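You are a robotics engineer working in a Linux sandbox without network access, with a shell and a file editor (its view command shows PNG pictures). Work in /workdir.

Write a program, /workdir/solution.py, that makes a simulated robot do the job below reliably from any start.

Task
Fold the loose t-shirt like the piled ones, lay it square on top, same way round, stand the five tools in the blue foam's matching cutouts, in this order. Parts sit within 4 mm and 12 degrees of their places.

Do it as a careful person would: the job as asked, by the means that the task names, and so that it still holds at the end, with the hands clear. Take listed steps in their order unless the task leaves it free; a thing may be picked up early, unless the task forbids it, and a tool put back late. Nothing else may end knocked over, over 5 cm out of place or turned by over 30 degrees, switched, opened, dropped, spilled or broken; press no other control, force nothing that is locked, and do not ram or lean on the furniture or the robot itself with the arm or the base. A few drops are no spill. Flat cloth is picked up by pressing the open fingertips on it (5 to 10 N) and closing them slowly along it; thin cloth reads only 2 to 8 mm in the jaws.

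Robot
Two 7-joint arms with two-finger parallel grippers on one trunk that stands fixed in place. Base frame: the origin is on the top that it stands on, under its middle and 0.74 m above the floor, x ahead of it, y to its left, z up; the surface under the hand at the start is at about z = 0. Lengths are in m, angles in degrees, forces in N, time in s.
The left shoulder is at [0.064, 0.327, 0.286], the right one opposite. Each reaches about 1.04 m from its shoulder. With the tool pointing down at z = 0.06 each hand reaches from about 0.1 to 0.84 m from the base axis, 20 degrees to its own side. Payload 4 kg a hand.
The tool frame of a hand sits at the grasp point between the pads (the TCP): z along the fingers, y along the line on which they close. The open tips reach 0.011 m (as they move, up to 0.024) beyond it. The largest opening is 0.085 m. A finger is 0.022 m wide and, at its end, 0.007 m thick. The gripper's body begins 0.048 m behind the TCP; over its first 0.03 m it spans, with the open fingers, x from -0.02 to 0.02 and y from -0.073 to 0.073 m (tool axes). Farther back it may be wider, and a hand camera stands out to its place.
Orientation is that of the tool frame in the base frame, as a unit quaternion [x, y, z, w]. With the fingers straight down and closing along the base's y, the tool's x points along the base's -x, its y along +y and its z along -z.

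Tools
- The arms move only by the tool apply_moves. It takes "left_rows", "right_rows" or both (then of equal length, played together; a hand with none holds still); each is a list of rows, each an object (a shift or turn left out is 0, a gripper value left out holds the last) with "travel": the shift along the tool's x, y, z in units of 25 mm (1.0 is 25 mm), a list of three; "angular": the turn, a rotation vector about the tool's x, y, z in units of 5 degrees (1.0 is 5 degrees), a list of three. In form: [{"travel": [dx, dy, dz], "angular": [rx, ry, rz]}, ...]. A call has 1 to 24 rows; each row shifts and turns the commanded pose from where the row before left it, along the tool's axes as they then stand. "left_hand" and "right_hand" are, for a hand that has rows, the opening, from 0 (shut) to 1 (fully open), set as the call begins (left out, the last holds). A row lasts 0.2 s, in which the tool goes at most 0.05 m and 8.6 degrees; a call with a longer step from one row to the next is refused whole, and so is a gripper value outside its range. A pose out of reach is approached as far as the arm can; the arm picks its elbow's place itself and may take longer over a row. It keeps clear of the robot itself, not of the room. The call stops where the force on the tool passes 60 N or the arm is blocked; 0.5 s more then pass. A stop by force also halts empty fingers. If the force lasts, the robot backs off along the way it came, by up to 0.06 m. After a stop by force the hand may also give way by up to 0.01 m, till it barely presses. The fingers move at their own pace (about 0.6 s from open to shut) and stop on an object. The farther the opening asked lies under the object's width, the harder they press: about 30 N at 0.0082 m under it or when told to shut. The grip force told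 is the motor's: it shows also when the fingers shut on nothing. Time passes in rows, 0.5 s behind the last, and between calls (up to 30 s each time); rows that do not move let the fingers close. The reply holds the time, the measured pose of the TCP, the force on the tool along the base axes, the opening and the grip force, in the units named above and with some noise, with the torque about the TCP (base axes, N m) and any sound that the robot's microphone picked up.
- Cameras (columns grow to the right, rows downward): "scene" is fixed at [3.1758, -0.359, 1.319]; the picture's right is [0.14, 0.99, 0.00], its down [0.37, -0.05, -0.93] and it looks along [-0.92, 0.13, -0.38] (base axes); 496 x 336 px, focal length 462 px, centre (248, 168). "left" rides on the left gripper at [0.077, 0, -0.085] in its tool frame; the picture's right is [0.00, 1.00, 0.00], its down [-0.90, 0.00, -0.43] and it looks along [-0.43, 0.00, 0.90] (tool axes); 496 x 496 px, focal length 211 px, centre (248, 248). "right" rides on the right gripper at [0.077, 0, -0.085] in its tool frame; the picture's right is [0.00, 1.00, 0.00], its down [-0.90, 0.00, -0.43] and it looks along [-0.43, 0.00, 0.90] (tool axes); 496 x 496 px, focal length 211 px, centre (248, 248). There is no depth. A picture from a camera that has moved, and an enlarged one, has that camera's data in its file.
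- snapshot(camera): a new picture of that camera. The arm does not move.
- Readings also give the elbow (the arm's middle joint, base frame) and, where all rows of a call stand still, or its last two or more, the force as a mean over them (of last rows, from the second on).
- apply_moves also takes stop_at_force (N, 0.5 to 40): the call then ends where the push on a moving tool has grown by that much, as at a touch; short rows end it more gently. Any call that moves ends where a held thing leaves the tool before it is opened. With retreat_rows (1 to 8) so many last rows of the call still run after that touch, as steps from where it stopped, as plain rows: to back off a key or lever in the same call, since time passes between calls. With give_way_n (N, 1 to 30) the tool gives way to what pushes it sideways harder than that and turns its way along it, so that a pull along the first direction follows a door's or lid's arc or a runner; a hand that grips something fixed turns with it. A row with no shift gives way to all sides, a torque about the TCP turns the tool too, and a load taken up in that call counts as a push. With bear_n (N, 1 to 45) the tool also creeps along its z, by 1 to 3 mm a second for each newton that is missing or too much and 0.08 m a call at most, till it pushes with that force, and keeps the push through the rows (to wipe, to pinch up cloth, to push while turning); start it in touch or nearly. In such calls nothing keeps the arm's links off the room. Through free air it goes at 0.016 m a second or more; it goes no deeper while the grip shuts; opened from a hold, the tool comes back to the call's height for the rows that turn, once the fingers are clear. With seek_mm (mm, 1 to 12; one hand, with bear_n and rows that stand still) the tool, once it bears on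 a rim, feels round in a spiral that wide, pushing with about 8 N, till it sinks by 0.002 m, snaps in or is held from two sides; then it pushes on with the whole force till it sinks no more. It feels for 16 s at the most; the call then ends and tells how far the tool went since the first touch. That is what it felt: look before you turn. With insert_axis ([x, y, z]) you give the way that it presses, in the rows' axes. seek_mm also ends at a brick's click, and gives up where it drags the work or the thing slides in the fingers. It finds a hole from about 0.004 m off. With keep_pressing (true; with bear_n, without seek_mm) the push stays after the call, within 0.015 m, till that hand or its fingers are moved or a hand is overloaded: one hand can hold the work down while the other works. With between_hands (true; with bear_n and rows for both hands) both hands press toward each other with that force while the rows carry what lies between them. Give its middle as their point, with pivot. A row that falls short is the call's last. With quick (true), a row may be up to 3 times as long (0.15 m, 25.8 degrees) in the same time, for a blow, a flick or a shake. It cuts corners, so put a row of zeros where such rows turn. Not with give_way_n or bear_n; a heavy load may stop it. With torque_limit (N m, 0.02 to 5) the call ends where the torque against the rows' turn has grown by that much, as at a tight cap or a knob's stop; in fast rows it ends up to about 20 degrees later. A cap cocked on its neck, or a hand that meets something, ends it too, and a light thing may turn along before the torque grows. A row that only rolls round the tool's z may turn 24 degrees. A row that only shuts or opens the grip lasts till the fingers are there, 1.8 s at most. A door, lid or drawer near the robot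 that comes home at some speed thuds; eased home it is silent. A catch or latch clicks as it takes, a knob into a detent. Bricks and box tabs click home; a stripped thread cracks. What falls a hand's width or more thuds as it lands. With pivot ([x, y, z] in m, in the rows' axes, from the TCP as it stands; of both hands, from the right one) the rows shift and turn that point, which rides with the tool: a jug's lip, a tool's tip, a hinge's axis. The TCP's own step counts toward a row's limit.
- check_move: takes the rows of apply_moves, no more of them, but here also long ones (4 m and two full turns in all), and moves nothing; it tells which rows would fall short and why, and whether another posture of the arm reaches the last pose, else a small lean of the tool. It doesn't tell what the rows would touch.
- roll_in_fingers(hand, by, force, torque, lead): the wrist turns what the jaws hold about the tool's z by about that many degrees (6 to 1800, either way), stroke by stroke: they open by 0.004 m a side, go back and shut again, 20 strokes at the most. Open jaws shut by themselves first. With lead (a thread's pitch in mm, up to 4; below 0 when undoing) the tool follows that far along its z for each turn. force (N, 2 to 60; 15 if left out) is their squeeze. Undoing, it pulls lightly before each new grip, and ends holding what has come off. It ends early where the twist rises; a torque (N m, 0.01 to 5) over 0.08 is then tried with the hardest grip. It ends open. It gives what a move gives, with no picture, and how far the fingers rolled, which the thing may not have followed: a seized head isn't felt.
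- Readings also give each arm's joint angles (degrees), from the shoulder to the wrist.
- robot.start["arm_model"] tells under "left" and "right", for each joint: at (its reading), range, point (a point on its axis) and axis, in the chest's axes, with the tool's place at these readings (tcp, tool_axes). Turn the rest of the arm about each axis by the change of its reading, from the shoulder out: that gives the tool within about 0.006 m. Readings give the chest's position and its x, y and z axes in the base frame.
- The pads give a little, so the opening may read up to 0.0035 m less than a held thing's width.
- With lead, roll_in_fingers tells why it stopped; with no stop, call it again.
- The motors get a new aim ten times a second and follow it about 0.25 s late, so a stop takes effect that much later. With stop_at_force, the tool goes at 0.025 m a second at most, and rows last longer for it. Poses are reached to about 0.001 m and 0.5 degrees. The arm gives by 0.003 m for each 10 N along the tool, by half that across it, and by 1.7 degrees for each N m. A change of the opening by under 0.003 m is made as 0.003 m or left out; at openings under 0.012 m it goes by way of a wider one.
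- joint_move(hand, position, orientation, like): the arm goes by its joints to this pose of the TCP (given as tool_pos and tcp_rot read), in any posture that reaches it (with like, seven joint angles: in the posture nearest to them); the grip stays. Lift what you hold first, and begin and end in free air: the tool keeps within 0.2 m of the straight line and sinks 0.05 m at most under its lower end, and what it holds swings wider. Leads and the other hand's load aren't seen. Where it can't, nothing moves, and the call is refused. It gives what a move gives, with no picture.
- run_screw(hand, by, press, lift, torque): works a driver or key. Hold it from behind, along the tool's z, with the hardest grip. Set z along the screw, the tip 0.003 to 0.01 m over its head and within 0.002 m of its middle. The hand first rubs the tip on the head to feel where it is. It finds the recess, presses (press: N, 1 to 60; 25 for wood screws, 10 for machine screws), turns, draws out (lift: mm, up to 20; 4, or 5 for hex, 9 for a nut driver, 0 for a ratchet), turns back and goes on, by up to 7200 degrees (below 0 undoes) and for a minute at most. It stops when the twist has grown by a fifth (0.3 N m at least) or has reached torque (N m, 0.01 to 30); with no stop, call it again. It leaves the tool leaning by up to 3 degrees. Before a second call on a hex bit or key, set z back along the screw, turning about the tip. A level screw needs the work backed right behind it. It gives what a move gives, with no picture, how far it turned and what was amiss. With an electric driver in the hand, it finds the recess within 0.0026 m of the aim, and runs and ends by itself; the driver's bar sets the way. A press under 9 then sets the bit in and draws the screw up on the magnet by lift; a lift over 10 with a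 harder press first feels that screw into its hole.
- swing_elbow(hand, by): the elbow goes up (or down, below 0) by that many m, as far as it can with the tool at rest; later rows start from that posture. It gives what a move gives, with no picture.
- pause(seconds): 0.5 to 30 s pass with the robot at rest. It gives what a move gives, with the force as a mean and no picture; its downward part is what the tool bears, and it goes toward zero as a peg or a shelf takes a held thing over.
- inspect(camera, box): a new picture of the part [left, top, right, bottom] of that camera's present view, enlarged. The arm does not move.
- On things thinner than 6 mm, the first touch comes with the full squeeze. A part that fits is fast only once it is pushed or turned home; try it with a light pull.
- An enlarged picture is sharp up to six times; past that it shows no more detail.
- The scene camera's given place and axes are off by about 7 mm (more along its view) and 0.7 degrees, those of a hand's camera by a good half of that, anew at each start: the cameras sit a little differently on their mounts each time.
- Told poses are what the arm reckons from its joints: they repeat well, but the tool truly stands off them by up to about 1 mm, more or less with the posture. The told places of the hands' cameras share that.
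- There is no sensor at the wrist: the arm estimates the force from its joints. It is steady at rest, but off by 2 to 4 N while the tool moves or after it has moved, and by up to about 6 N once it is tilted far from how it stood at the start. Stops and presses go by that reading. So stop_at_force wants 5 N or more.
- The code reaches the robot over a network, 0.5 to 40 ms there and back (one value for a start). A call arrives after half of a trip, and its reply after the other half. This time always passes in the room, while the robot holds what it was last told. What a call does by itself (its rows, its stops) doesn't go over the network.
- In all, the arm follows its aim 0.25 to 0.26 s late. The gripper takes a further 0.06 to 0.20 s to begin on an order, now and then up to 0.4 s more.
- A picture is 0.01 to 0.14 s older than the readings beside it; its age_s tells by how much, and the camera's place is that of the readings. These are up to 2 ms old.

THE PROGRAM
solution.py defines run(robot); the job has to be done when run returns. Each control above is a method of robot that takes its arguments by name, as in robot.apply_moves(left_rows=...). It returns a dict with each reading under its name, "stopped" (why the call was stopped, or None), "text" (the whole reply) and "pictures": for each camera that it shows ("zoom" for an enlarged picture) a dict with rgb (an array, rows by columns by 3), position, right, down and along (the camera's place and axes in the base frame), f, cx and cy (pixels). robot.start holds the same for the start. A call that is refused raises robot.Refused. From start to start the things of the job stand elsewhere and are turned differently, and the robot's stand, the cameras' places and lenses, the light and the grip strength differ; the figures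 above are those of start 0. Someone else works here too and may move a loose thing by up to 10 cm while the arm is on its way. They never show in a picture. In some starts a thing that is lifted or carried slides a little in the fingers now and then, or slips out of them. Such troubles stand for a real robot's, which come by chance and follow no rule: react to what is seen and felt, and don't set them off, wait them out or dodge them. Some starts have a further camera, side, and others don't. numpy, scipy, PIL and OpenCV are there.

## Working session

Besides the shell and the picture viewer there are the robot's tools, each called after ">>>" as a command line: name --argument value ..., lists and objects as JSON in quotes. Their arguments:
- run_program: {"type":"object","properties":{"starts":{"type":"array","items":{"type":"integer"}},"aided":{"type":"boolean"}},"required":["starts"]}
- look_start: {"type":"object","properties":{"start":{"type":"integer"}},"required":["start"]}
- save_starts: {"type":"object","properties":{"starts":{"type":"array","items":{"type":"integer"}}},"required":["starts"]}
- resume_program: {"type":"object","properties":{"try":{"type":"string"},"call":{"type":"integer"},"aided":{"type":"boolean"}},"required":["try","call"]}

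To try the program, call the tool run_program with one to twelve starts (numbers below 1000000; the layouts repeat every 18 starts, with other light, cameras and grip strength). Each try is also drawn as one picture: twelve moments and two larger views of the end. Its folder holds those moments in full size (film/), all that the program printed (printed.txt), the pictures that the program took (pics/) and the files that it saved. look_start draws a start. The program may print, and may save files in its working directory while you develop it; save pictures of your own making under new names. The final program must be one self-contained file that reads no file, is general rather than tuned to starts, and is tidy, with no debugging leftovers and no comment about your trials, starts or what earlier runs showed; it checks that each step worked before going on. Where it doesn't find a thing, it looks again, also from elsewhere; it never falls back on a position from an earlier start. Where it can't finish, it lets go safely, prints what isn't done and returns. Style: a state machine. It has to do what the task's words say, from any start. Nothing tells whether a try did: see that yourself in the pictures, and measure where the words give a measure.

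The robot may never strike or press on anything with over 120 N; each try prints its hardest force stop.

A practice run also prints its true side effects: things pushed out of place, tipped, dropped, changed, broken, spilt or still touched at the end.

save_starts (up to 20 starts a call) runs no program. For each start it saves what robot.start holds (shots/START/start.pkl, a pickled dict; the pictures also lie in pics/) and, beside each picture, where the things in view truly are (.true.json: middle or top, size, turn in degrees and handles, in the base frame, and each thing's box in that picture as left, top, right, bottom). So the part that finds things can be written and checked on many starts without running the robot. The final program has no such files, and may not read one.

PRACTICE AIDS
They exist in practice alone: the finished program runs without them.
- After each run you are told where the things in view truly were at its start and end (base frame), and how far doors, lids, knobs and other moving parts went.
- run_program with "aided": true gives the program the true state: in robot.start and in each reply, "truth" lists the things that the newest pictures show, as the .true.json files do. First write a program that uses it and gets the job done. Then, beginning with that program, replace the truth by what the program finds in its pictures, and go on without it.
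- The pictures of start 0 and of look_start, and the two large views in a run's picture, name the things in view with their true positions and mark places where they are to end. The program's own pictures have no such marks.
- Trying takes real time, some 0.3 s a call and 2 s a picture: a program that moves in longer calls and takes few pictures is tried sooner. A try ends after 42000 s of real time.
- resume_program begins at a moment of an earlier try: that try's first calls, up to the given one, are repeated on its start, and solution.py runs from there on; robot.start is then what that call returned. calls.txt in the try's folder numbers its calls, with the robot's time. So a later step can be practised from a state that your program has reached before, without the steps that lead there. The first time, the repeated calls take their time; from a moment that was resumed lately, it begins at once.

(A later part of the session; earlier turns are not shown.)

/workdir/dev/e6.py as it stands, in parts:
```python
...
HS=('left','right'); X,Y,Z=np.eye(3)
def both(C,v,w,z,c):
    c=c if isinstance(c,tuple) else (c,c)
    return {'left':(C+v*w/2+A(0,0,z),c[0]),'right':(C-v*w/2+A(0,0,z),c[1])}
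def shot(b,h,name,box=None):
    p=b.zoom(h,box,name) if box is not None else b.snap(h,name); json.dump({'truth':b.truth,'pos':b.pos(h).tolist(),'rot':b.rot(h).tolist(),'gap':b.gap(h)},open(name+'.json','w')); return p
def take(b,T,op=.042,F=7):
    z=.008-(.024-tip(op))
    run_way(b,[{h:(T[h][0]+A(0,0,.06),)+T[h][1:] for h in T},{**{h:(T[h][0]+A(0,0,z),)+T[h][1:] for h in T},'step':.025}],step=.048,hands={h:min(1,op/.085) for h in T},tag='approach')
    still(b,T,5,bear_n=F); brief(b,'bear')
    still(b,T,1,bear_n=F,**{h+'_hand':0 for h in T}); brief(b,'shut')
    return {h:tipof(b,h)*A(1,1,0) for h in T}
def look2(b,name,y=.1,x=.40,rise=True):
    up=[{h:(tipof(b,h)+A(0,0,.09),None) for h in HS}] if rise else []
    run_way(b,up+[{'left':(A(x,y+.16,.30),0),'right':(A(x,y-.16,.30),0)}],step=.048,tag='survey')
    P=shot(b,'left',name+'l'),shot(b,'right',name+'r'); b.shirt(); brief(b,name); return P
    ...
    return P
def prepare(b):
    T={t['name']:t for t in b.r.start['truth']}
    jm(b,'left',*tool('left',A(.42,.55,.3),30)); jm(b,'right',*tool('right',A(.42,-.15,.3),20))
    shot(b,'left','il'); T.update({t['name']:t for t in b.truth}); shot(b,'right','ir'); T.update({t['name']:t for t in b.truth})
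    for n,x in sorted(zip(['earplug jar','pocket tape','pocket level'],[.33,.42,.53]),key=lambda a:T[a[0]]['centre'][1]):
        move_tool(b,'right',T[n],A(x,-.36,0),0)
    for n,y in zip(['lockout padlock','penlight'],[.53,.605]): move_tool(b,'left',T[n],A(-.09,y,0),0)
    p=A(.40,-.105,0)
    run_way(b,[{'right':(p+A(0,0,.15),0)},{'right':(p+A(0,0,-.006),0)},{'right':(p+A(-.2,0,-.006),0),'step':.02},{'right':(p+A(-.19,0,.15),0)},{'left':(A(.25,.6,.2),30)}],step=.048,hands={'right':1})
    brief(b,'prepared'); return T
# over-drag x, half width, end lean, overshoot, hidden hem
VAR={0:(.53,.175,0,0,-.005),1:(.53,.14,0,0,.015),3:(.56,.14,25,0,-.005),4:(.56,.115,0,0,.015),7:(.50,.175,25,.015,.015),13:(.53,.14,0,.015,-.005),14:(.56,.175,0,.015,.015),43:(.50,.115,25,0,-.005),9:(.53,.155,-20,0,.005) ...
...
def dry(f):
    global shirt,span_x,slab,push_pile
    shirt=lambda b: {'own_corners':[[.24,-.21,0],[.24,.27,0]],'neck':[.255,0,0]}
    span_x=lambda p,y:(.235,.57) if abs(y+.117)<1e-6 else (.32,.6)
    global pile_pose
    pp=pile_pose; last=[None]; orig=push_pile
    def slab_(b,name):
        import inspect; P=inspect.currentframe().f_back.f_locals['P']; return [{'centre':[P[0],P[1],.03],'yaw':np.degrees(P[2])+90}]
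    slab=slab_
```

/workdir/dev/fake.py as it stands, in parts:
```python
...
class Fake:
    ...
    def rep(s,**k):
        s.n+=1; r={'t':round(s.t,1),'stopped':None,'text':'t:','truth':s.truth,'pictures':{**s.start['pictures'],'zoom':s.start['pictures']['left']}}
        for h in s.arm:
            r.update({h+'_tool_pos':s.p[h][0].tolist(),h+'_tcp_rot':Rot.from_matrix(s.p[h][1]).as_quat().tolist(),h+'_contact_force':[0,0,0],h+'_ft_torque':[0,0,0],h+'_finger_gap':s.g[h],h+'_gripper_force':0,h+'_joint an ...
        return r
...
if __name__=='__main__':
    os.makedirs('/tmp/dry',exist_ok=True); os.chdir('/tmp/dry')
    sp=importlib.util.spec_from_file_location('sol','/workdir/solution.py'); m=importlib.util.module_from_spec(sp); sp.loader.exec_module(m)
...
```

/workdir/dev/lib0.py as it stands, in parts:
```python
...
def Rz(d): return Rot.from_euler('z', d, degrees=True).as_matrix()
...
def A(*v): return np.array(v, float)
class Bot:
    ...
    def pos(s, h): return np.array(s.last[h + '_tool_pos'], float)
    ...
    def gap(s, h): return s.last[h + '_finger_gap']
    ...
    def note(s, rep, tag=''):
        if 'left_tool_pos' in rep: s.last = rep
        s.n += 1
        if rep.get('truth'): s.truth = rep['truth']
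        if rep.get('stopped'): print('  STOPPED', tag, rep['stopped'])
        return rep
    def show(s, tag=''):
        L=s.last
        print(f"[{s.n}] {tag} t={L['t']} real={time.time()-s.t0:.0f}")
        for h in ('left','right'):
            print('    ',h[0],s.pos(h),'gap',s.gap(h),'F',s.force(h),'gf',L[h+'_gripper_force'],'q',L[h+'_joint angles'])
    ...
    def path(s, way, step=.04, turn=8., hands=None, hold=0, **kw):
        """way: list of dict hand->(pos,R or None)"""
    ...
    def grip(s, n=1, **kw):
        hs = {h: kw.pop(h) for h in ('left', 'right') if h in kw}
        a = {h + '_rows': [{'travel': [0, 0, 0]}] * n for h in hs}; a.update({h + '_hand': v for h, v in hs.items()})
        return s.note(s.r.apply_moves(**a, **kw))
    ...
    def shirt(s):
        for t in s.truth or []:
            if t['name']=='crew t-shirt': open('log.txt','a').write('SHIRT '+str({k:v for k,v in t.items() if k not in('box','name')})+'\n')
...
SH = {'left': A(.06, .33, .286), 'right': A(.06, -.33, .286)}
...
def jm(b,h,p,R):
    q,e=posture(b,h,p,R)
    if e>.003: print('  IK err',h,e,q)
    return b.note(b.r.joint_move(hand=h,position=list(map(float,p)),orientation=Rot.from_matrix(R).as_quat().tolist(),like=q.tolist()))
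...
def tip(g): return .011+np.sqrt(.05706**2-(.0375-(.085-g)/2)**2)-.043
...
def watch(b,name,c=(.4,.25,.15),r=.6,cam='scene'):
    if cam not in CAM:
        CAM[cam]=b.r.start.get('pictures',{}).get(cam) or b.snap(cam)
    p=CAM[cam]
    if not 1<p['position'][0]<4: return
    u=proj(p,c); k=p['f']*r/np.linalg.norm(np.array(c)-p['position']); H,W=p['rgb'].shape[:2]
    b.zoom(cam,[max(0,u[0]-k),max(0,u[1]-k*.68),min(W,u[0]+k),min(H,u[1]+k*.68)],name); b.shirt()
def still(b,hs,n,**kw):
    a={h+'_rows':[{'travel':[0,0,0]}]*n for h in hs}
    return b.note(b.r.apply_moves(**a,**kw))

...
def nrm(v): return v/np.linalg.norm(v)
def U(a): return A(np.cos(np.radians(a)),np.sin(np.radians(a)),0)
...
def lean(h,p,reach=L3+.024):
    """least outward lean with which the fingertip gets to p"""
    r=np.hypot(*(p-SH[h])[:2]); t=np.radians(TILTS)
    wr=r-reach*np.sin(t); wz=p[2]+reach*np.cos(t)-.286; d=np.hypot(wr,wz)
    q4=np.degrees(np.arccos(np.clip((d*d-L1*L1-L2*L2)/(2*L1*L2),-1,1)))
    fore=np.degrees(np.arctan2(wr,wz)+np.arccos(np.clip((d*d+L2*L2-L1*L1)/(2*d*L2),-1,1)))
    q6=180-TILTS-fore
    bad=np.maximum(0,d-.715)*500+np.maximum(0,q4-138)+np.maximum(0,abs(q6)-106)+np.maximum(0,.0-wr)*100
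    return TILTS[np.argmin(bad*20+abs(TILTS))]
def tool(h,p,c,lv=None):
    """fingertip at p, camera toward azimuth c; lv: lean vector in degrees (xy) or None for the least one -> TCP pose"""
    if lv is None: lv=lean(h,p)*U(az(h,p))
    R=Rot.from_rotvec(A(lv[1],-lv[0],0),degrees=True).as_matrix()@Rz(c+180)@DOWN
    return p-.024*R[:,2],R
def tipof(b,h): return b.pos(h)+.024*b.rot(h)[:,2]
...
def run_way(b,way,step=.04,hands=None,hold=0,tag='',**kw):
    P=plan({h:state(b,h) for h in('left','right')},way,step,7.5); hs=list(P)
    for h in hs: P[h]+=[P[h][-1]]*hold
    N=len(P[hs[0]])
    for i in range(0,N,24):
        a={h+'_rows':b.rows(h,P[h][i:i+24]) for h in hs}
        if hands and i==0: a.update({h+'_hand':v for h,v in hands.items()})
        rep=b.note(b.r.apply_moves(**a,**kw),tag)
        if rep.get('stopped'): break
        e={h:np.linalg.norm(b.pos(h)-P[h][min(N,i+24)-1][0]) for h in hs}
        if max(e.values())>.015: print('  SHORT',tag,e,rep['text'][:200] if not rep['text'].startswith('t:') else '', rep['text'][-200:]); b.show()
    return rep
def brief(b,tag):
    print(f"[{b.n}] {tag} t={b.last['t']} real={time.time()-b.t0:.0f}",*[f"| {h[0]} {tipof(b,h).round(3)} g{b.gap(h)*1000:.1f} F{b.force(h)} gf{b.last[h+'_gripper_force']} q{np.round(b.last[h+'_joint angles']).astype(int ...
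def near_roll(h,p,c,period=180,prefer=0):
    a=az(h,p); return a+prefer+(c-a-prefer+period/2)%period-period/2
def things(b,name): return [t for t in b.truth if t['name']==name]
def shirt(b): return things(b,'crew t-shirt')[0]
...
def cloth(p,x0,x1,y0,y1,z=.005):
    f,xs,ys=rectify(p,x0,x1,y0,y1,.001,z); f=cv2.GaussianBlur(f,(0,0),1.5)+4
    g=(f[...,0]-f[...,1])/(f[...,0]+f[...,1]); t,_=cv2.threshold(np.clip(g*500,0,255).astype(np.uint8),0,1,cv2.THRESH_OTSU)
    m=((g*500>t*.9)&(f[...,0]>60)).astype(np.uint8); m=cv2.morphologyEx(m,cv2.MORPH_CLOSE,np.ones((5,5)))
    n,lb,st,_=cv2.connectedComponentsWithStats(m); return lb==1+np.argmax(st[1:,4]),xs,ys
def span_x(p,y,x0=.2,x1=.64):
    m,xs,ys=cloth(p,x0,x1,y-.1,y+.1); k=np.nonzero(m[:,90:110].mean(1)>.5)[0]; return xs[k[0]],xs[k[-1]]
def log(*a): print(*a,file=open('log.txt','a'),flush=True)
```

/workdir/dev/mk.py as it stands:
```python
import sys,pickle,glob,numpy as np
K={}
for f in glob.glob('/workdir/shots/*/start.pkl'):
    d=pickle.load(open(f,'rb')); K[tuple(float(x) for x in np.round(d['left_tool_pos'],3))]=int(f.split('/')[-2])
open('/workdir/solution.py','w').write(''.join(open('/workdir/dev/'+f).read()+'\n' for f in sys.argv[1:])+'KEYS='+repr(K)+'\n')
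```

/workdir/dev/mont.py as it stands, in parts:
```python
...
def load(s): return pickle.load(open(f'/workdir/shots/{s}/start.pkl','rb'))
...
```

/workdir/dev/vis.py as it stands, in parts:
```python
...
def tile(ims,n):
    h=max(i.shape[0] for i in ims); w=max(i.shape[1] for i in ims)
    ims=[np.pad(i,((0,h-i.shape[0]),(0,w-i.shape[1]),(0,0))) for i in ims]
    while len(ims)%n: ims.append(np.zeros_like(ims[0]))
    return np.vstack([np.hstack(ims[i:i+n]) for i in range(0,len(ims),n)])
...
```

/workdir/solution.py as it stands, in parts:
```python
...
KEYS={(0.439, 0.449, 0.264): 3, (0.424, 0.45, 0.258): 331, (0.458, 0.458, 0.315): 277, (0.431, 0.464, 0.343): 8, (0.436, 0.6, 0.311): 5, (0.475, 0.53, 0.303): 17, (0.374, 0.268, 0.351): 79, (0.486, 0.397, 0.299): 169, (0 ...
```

View /workdir/v/a.png

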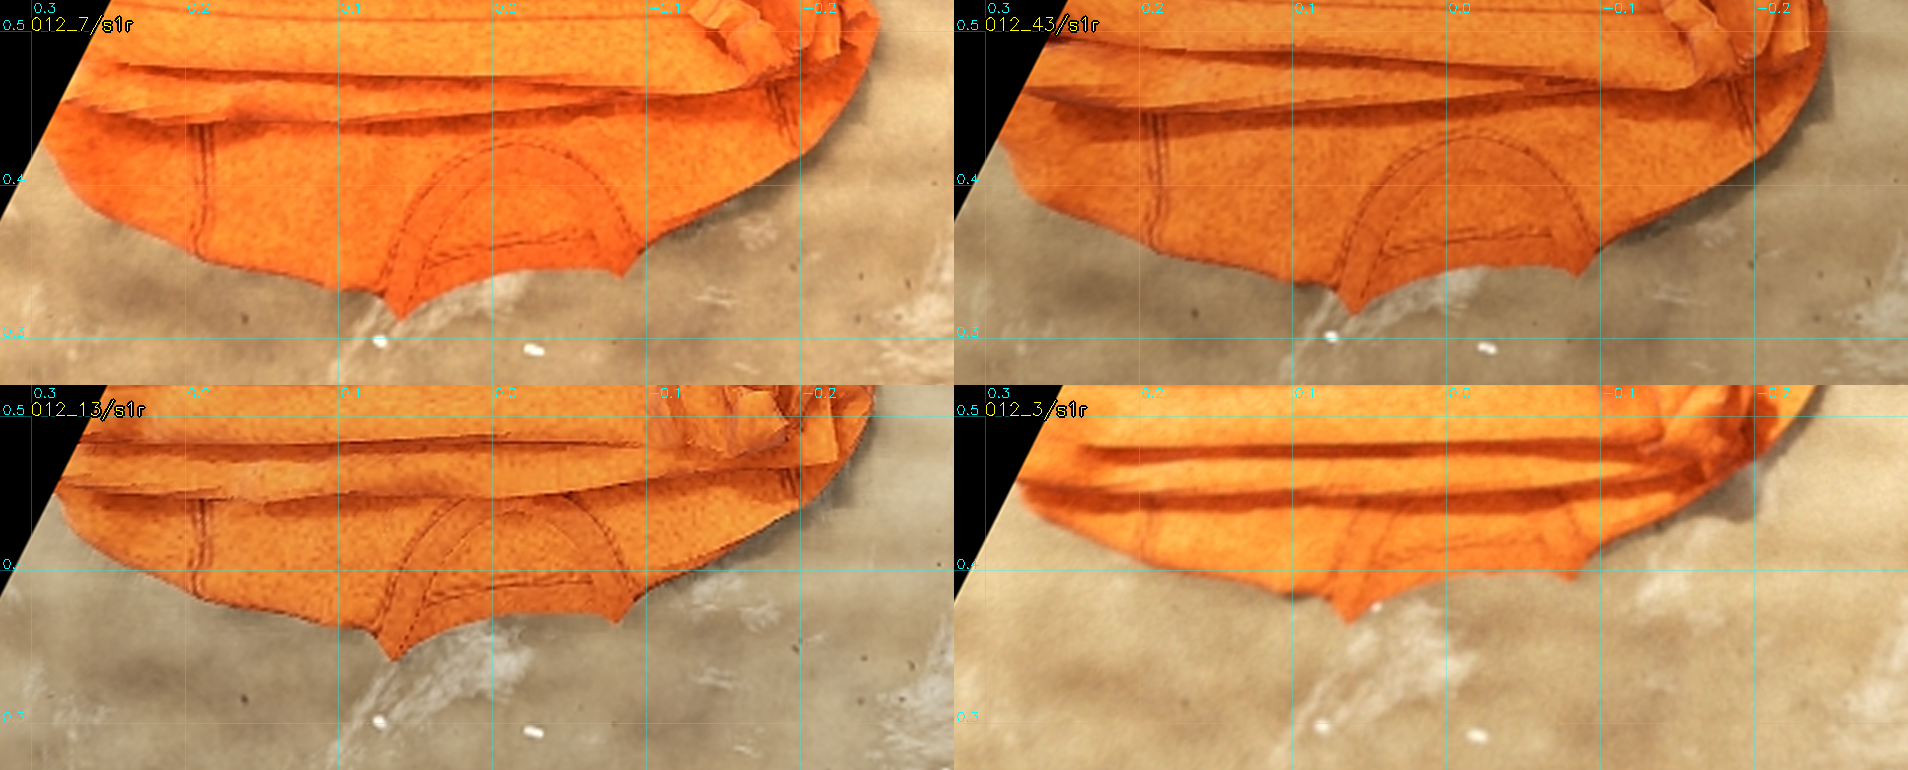

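```bash
cd /workdir; python3 - <<'E'
s=open('dev/lib0.py').read()
s=s.replace("print('  STOPPED', tag, rep['stopped'])","log('  STOPPED', tag, rep['stopped'])")
s=s.replace("""print('  SHORT',tag,e,rep['text'][:200] if not rep['text'].startswith('t:') else '', rep['text'][-200:]); b.show()""","""log('  SHORT',tag,e,rep['text'][:300]); brief(b,'short'); b.short=getattr(b,'short',0)+1; assert max(e.values())<.04,'short '+tag""")
s=s.replace("print('  IK err'","log('  IK err'").replace("d-.715)*500","d-.705)*500")
open('dev/lib0.py','w').write(s)
s=open('dev/e6.py').read()
head=s[:s.index('def take')]; mid=s[s.index('def look2'):s.index('HALF=')]; prep=s[s.index('def prepare'):s.index('# over-drag')]; dry=s[s.index('def dry'):]
open('dev/e7.py','w').write(head+mid+prep+'''
from scipy.optimize import least_squares
def take(b,T,op=.042,F=7,mode='B'):
    z=.008-(.024-tip(op))
    run_way(b,[{h:(T[h][0]+A(0,0,.06),)+T[h][1:] for h in T},{**{h:(T[h][0]+A(0,0,z),)+T[h][1:] for h in T},'step':.025}],step=.048,hands={h:min(1,op/.085) for h in T},tag='approach')
    still(b,T,5,bear_n=F); brief(b,'bear')
    if mode=='A': still(b,T,1,bear_n=F,**{h+'_hand':.013/.085 for h in T}); brief(b,'shut first')
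    still(b,T,1,bear_n=F,**{h+'_hand':0 for h in T}); brief(b,'shut')
    for k in range(3):
        weak=[h for h in T if b.last[h+'_gripper_force']<15]
        if not weak: break
        if mode=='C' and k==0: b.go(**{h:(b.pos(h)+A(0,0,.003),None) for h in weak}); brief(b,'shut eased'); weak=[h for h in T if b.last[h+'_gripper_force']<15]
        if not weak: break
        kw={'bear_n':4} if mode=='D' else {}
        still(b,weak,1,**kw,**{h+'_hand':max(.0125,b.gap(h)+.004)/.085 for h in weak}); brief(b,'shut open'); still(b,weak,1,**kw,**{h+'_hand':0 for h in weak}); brief(b,'shut again')
    return {h:tipof(b,h)*A(1,1,0) for h in T}
def held(b,tag):
    brief(b,tag); assert min(b.gap(h) for h in HS)>.0012,'lost at '+tag
NECK=np.array([[0,.015],[.04,.011],[.073,0],[.085,.018],[.198,.057]])
def collar(p):
    m,xs,ys=cloth(p,.2,.56,-.26,.28,.003); ok=m.any(0); E=np.stack([xs[m.argmax(0)],ys],1)[ok]
    def res(v):
        d=(E-v[:2])@Rz(v[2])[:2,:2]; return np.where(abs(d[:,1])<.18,d[:,0]-np.interp(abs(d[:,1]),*NECK.T),0)
    r=min((least_squares(res,[E[:,0].min(),y,0],x_scale=[.01,.01,3],loss='soft_l1',f_scale=.003) for y in np.arange(-.06,.08,.02)),key=lambda r:r.cost)
    log('collar',r.x,np.sqrt((r.fun**2).sum()/360)); return r.x
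HALF=A(.18,.139); GYR=.015; HEAVY=.02
def arc(P,phi,kap,L):
    a=kap*L; ch=L*np.sinc(a/2/np.pi); d=P[...,2]+phi+a/2
    return np.stack([P[...,0]+ch*np.cos(d),P[...,1]+ch*np.sin(d),P[...,2]+a],-1)
def wrap(a): return (a+np.pi)%(2*np.pi)-np.pi
def shift(P,d): return np.stack([P[...,0]+d*np.cos(P[...,2]),P[...,1]+d*np.sin(P[...,2]),P[...,2]],-1)
def contact(P,edge,s):
    P=shift(P,-HEAVY); n=P[...,2]+edge*np.pi/2; depth=HALF[edge%2]
    return np.stack([P[...,0]-depth*np.cos(n)-s*np.sin(n),P[...,1]-depth*np.sin(n)+s*np.cos(n)],-1),n
def push_for(P,phi,kap,L,tilt,ymin):
    edge=np.round(phi/(np.pi/2)).astype(int)%4; n=edge*np.pi/2; slant=wrap(phi-n)
    line=-(kap*GYR+(HALF[edge%2]+HEAVY*np.cos(n))*np.sin(slant))/np.cos(slant)-HEAVY*np.sin(n); room=HALF[1-edge%2]-.06; s=np.clip(line,-room,room)
    bad=(abs(slant)>np.radians(14))|(abs(line-s)>.022); cost=.12+L+.8*slant**2+2*abs(line-s)+.004*kap**2*L
    for f in np.linspace(0,1,6):
        Q=arc(P,phi,kap,L*f); tp,n=contact(Q,edge,s); Q=shift(Q,-HEAVY); c,sn=abs(np.cos(Q[:,2])),abs(np.sin(Q[:,2]))
        wr=tp-(.02+.32*np.sin(np.radians(tilt)))*np.stack([np.cos(n),np.sin(n)],-1); r=np.hypot(*(wr-SH['left'][:2]).T)
        bad|=(r<.24)|(r>.70)|(wr[:,0]<-.06)|(tp[:,1]<ymin)|(np.hypot(*(tp-A(-.09,.56)).T)<.13)
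        if f:
            d=SH['left'][:2]-Q[:,:2]; lx=abs(d[:,0]*np.cos(Q[:,2])+d[:,1]*np.sin(Q[:,2])); ly=abs(-d[:,0]*np.sin(Q[:,2])+d[:,1]*np.cos(Q[:,2]))
            bad|=(np.hypot(np.maximum(0,lx-HALF[0]),np.maximum(0,ly-HALF[1]))<.08)|(Q[:,0]>.48)|(Q[:,1]>.83)|(Q[:,0]-c*HALF[0]-sn*HALF[1]<-.05)|(Q[:,1]-sn*HALF[0]-c*HALF[1]<ymin)
    return (edge,s,phi,kap,L),np.where(bad,np.inf,cost)
def plan_push(start,goal,slack,tilt,ymin,N=30000):
    rng=np.random.default_rng(0); best=(np.inf,None)
    for free in range(3):
        P=np.tile(shift(start,HEAVY),(N,1)); cost=np.zeros(N); arcs=[]
        for k in range(free):
            a,c=push_for(P,np.radians(90*rng.integers(0,4,N)+rng.uniform(-14,14,N)),rng.uniform(-7,7,N),rng.uniform(.02,.35,N),tilt,ymin); arcs.append(a); cost+=c; P=arc(P,*a[2:])
        off=rng.uniform(-1,1,(N,3)); d=shift(goal+off*slack,HEAVY)-P; t=wrap(d[:,2]); L=np.hypot(d[:,0],d[:,1])/np.sinc(t/2/np.pi)
        a,c=push_for(P,np.arctan2(d[:,1],d[:,0])-P[:,2]-t/2,t/L,L,tilt,ymin); arcs.append(a); cost+=c+.04*(off**2).sum(1); i=np.argmin(cost)
        if cost[i]<best[0]: best=cost[i],[tuple(v[i] for v in a) for a in arcs]
    return best[1]
def slab(b,name):
    shot(b,'left',name); S=sorted(things(b,'folded crew t-shirt'),key=lambda t:-t['centre'][2]); log(name,[(t['centre'],t['yaw']) for t in S]); return S
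def pile_pose(t,near): return A(*t['centre'][:2],near+wrap(2*(np.radians(t['yaw']-90)-near))/2)
def push_pile(b,P,goal,slack,tilt,ymin,tag):
    for k in range(5):
        go=tool('left',A(P[0]+.0,P[1]-.02,.33),0)
        if k==0: jm(b,'left',*go); b.grip(left=1)
        else: run_way(b,[{'left':(A(P[0],P[1]-.02,.33),0)}],step=.048)
        S=slab(b,f'{tag}{k}'); P=pile_pose(S[0],P[2])
        if (abs(P-goal)<slack*1.4).all(): break
        arcs=plan_push(P,goal,slack,tilt,ymin); log('plan',P,arcs and np.round(arcs,3).tolist())
        if not arcs: break
        e,s,phi,kap,L=arcs[0]; P=shift(P,HEAVY); tp,n=contact(P,e,s); n0=np.degrees(n); mid,nm=contact(arc(P,phi,kap,L/2),e,s)
        c0=near_roll('left',A(*mid,0),np.degrees(nm))-np.degrees(nm)+n0
        def at(Q,back=0.,z=0.):
            tp,n=contact(Q,e,s); u=U(np.degrees(n)); t=np.radians(tilt)
            return {'left':(A(*tp,0)-u*(back+.011*np.cos(t))+Z*(z+.003+.011*np.sin(t))+.013*(u*np.sin(t)-Z*np.cos(t)),c0+np.degrees(n)-n0,u*tilt)}
        run_way(b,[at(P,.025,.12),at(P,.025,.03),{**at(P,.025),'step':.015},{**at(P),'step':.0125}],step=.048,tag='push in')
        m=int(np.ceil(L/.04)); Q=arc(P,phi,kap,L)
        run_way(b,[at(arc(P,phi,kap,L*(i+1)/m)) for i in range(m)]+[at(Q,.02),{**at(Q,.02,.12),'step':.045}],step=.03,tag='push'); brief(b,'pushed'); P=shift(Q,-HEAVY); log('expected',P)
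    return P
# drop, half width, end lean, overshoot, hidden hem, grip mode, return tilt
VAR={0:(.055,.195,0,0,.015,'B',0),1:(.055,.195,25,0,.015,'C',15),3:(.04,.185,0,0,.005,'A',0),4:(.055,.205,0,.015,.015,'D',15),7:(.07,.195,25,.015,.025,'B',0),13:(.055,.185,0,0,.025,'C',15),14:(.04,.205,25,0,.005,'A',0),43:(.055,.215,0,0,.015,'D',15),9:(.07,.195,0,.015,.005,'A',15),187:(.055,.2,0,0,.015,'C',0)}
def run(robot):
    try: job(robot)
    except Exception as e:
        import traceback; log(traceback.format_exc()); print('failed',repr(e)[:80])
def job(robot):
    b=Bot(robot); V=VAR[KEYS[tuple(np.round(robot.start['left_tool_pos'],3))]]; drop,hw,tl,ov,hid,gm,rt=V; log('VAR',V)
    T=prepare(b); home=pile_pose(T['folded crew t-shirt'],0); S=T['crew t-shirt']; cr,cl=np.array(S['own_corners'][:2])*A(1,1,0); v=nrm(cl-cr); u=A(v[1],-v[0],0); c0=np.degrees(np.arctan2(u[1],u[0]))
    jm(b,'left',*tool('left',A(.44,.42,.3),0)); jm(b,'right',*tool('right',A(.44,.1,.3),0)); shot(b,'left','s0l'); shot(b,'right','s0r')
    pl=cl-v*.012-u*.018; pr=cr+v*.012-u*.012
    run_way(b,[{'left':(A(*pl[:2],.16),c0),'right':(A(*pr[:2],.16),c0)}],step=.048)
    take(b,{'left':(pl,c0),'right':(pr,c0)},mode=gm); M=(pl+pr)/2
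    def low(pts):
        W=line(.01,.429,[p[:2] for p in pts],0)
        return [{**w,'right':(w['right'][0]-Z*drop*p[2],0)} for w,p in zip(W,pts)]
    run_way(b,[both(M,v,.37,.06,c0),both(A(.48,.11,0),Y,.41,.28,0)]+low([(.38,.49,.7),(.275,.705,1)]),step=.048,hold=2,tag='lift'); held(b,'hang'); watch(b,'h1',(.3,.05,.35),.7)
    run_way(b,low([(.285,.675,1),(.485,.55,1),(.605,.37,1),(.50,.25,1),(.60,.13,.7),(.54,.05,0)]),step=.04,tag='drape'); held(b,'laid'); b.grip(left=1,right=1); P=look2(b,'s1',.0); watch(b,'w1',(.4,0,.05),.42)
    K=[collar(p) for p in P]; c=(-180,180); dep=np.interp(hw,[.085,.3],[.018,.092])+.018
    G=[A(*k[:2],0)+U(k[2])*dep+U(k[2]+90)*hw*sg for k,sg in zip(K,(1,-1))]; th=np.mean([k[2] for k in K]); c1=(c[0]+max(th,0),c[1]+min(th,0))
    for h,g,a in zip(HS,G,c1): jm(b,h,*tool(h,g+Z*.15,a))
    G=take(b,{h:(g,a) for h,g,a in zip(HS,G,c1)},mode=gm); w=np.linalg.norm(G['left']-G['right']); M=(G['left']+G['right'])/2; yc=-.015
    run_way(b,[both(M+X*.02,U(90+th),w,.15,c)]+line(yc,w,[(.31,.40),(.23,.635)],c),step=.048,hold=2,tag='lift2'); held(b,'hang2'); watch(b,'h2',(.3,0,.35),.7)
    run_way(b,line(yc,w,[(.25,.59),(.46,.485),(.60,.285),(.45,.15)],c),step=.042,tag='drape2'); held(b,'mid'); P=shot(b,'left','m2l'),shot(b,'right','m2r'); b.shirt()
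    hl,hr=[span_x(p,yc+sg*.117,.2,.42)[0] for p,sg in zip(P,(1,-1))]; log('hem',hl,hr); hx=(hl+hr)/2
    xe=np.clip(hx-hid+dep-.029,.24,.33); sk=np.clip((hl-hr)/.234,-.06,.06)*w/2
    def end(x,z): return {h:(A(x+sg*sk,yc+sg*w/2,z),a)+((-X*tl,) if tl else ()) for h,sg,a in zip(HS,(1,-1),c)}
    run_way(b,[end(xe-ov,.045),end(xe,.012)] if ov else [end(xe,.012)],step=.04); watch(b,'d2',(.35,0,.05),.35); b.grip(left=.5,right=.5)
    run_way(b,[{h:(tipof(b,h)+A(0,0,.12),None) for h in HS}],step=.045)
    for h,sg in zip(HS,(1,-1)): jm(b,h,*tool(h,A(.4,yc+sg*.16,.3),0))
    b.grip(left=1,right=1); P=look2(b,'s2',yc,rise=False); watch(b,'w2',(.4,0,.05),.42)
    ya=shirt(b)['neck'][1]-.117; x0,x1=span_x(P[1],ya); log('span',x0,x1); assert x1-x0>.28 and x1<.61,'bad half fold'
    jm(b,'right',*tool('right',A(.45,-.2,.25),175))
    W=push_pile(b,home,A(.425,.47,np.radians(-87)),A(.015,.012,np.radians(5)),0,.265,'pa')
    xn=max(x0+.018,hr+.014); c=(0,175)
    jm(b,'left',*tool('left',A(xn,ya+.05,.2),c[0]))
    G=take(b,{'left':(A(xn,ya,0),c[0]),'right':(A(x1-.018,ya,0),c[1])},.06,10,gm); shot(b,'left','p3l'); shot(b,'right','p3r')
    M=(G['left']+G['right'])/2; w=np.linalg.norm(G['left']-G['right'])+.003; th=np.degrees(W[2]); d=U(th); n=U(th+90); C=A(*W[:2],0)+d*(.176-.022-w/2)
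    cc=lambda a:(c[0]+a,c[1]+a); on=lambda a,z:both(C+n*a,-d,w,z,cc(th)); log('drape',C,w,th)
    run_way(b,[both(M,-X,w,.1,c),both(M+Y*.04,U(135),w,.27,cc(-45)),both(A(.36,.04,0),-d,w,.45,cc(th)),both(A(.3,.17,0),-d,w,.59,cc(th))],step=.045,tag='lift3'); held(b,'lift3')
    run_way(b,[on(-.13,.59)],step=.04,hold=2); brief(b,'hang3'); watch(b,'h3',(.3,.45,.33),.6)
    run_way(b,[on(-.10,.555),on(.163,.32),on(-.115,.054)],step=.04); brief(b,'draped'); watch(b,'d3',(.4,.47,.05),.35)
    b.grip(left=.4,right=.4); run_way(b,[{h:(tipof(b,h)+A(0,0,.12),None) for h in HS},{'right':(A(.42,.1,.25),60)},{'right':(A(.42,-.25,.25),10)}],step=.048); watch(b,'w3',(.4,.47,.05),.3)
    push_pile(b,W,home,A(.01,.01,np.radians(4)),rt,.1,'pb'); watch(b,'w4',(.25,.74,.05),.3)
'''+dry.replace('global shirt,','global collar,shirt,').replace("    global pile_pose","    collar=lambda p:A(.3,0,2)\n    global pile_pose").replace("span_x=lambda p,y:(.235,.57) if abs(y+.117)<1e-6 else (.32,.6)","span_x=lambda p,y,*a:(.245,.57) if not a else (.26,.4)"))
E
python3 dev/mk.py lib0.py e7.py; cat > /tmp/t.py <<'E'
import sys,os; sys.path.insert(0,'/workdir'); os.chdir('/tmp/dry')
from solution import *
G=A(.425,.47,np.radians(-87))
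for home in [(.184,.75,15),(.273,.726,3),(.25,.735,-12),(.301,.759,6),(.3,.77,15),(.3,.71,15),(.18,.71,-15),(.18,.77,-15)]:
    H=A(home[0],home[1],np.radians(home[2]))
    print(home,*[(lambda a:a and [f'e{e} s{s:.2f} {np.degrees(wrap(p-e*np.pi/2)):.0f} k{k:.1f} L{L:.2f}' for e,s,p,k,L in a])(plan_push(s,g,sl,t,ym)) for s,g,sl,t,ym in((H,G,A(.015,.012,np.radians(5)),0,.265),(G,H,A(.01,.01,np.radians(4)),15,.1))])
for s in (0,7,43,13,3):
    print(*[collar(pickle.load(open(f'/workdir/runs/012_start{s}/s1{h}.pkl','rb'))) for h in 'lr'],[span_x(pickle.load(open(f'/workdir/runs/012_start{s}/m2{h}.pkl','rb')),y,.2,.42)[0].round(3) for h,y in (('l',.117),('r',-.117))])
E
python3 /tmp/t.py | sed 's/np.float64//g'; rm /tmp/dry/log.txt; for n in 1 3 4 14; do python3 dev/fake.py $n 2>&1 | cut -c1-260; done; grep -E "SHORT|IK|Error" /tmp/dry/log.txt | head
```

```text
(0.184, 0.75, 15) ['e3 s0.12 2 k-6.8 L0.05', 'e0 s0.07 -4 k-4.0 L0.36'] ['e2 s-0.03 1 k1.9 L0.20', 'e2 s-0.07 -7 k6.3 L0.22']
(0.273, 0.726, 3) ['e3 s0.10 2 k-5.8 L0.08', 'e0 s0.05 4 k-4.2 L0.25'] ['e2 s-0.07 -6 k6.1 L0.23', 'e1 s-0.06 4 k1.7 L0.11']
(0.25, 0.735, -12) ['e0 s0.08 -10 k-3.8 L0.35'] ['e2 s-0.03 -11 k3.8 L0.34']
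(0.301, 0.759, 6) ['e3 s0.09 -1 k-4.8 L0.12', 'e0 s0.07 -1 k-4.4 L0.24'] ['e2 s-0.07 -7 k6.1 L0.20', 'e1 s-0.08 8 k2.7 L0.15']
(0.3, 0.77, 15) ['e3 s0.09 1 k-4.9 L0.15', 'e0 s0.06 2 k-4.7 L0.22'] ['e2 s-0.07 -7 k6.1 L0.20', 'e1 s-0.08 4 k3.4 L0.17']
(0.3, 0.71, 15) ['e3 s0.10 4 k-5.9 L0.12', 'e0 s0.07 4 k-5.7 L0.19'] ['e2 s-0.07 -7 k6.1 L0.20', 'e1 s-0.11 5 k5.3 L0.11']
(0.18, 0.71, -15) ['e0 s0.04 2 k-3.4 L0.36'] ['e2 s-0.06 3 k3.5 L0.36']
(0.18, 0.77, -15) ['e0 s0.06 -3 k-3.0 L0.41'] ['e2 s-0.04 -3 k3.0 L0.41']
[0.3443 0.0055 6.4799] [0.3362 0.0155 6.8776] [(0.316), (0.357)]
[ 0.3248 -0.005   8.8408] [ 0.3253 -0.0128  9.4838] [(0.316), (0.346)]
[ 0.321  -0.0024  7.3609] [ 0.3271 -0.0132  8.0955] [(0.322), (0.327)]
[ 0.3465 -0.0059  7.3051] [ 0.3523 -0.0092  7.7571] [(0.338), (0.373)]
[ 0.3756 -0.0181  8.5163] [ 0.3781  0.1301 -8.7467] [(0.224), (0.223)]
```

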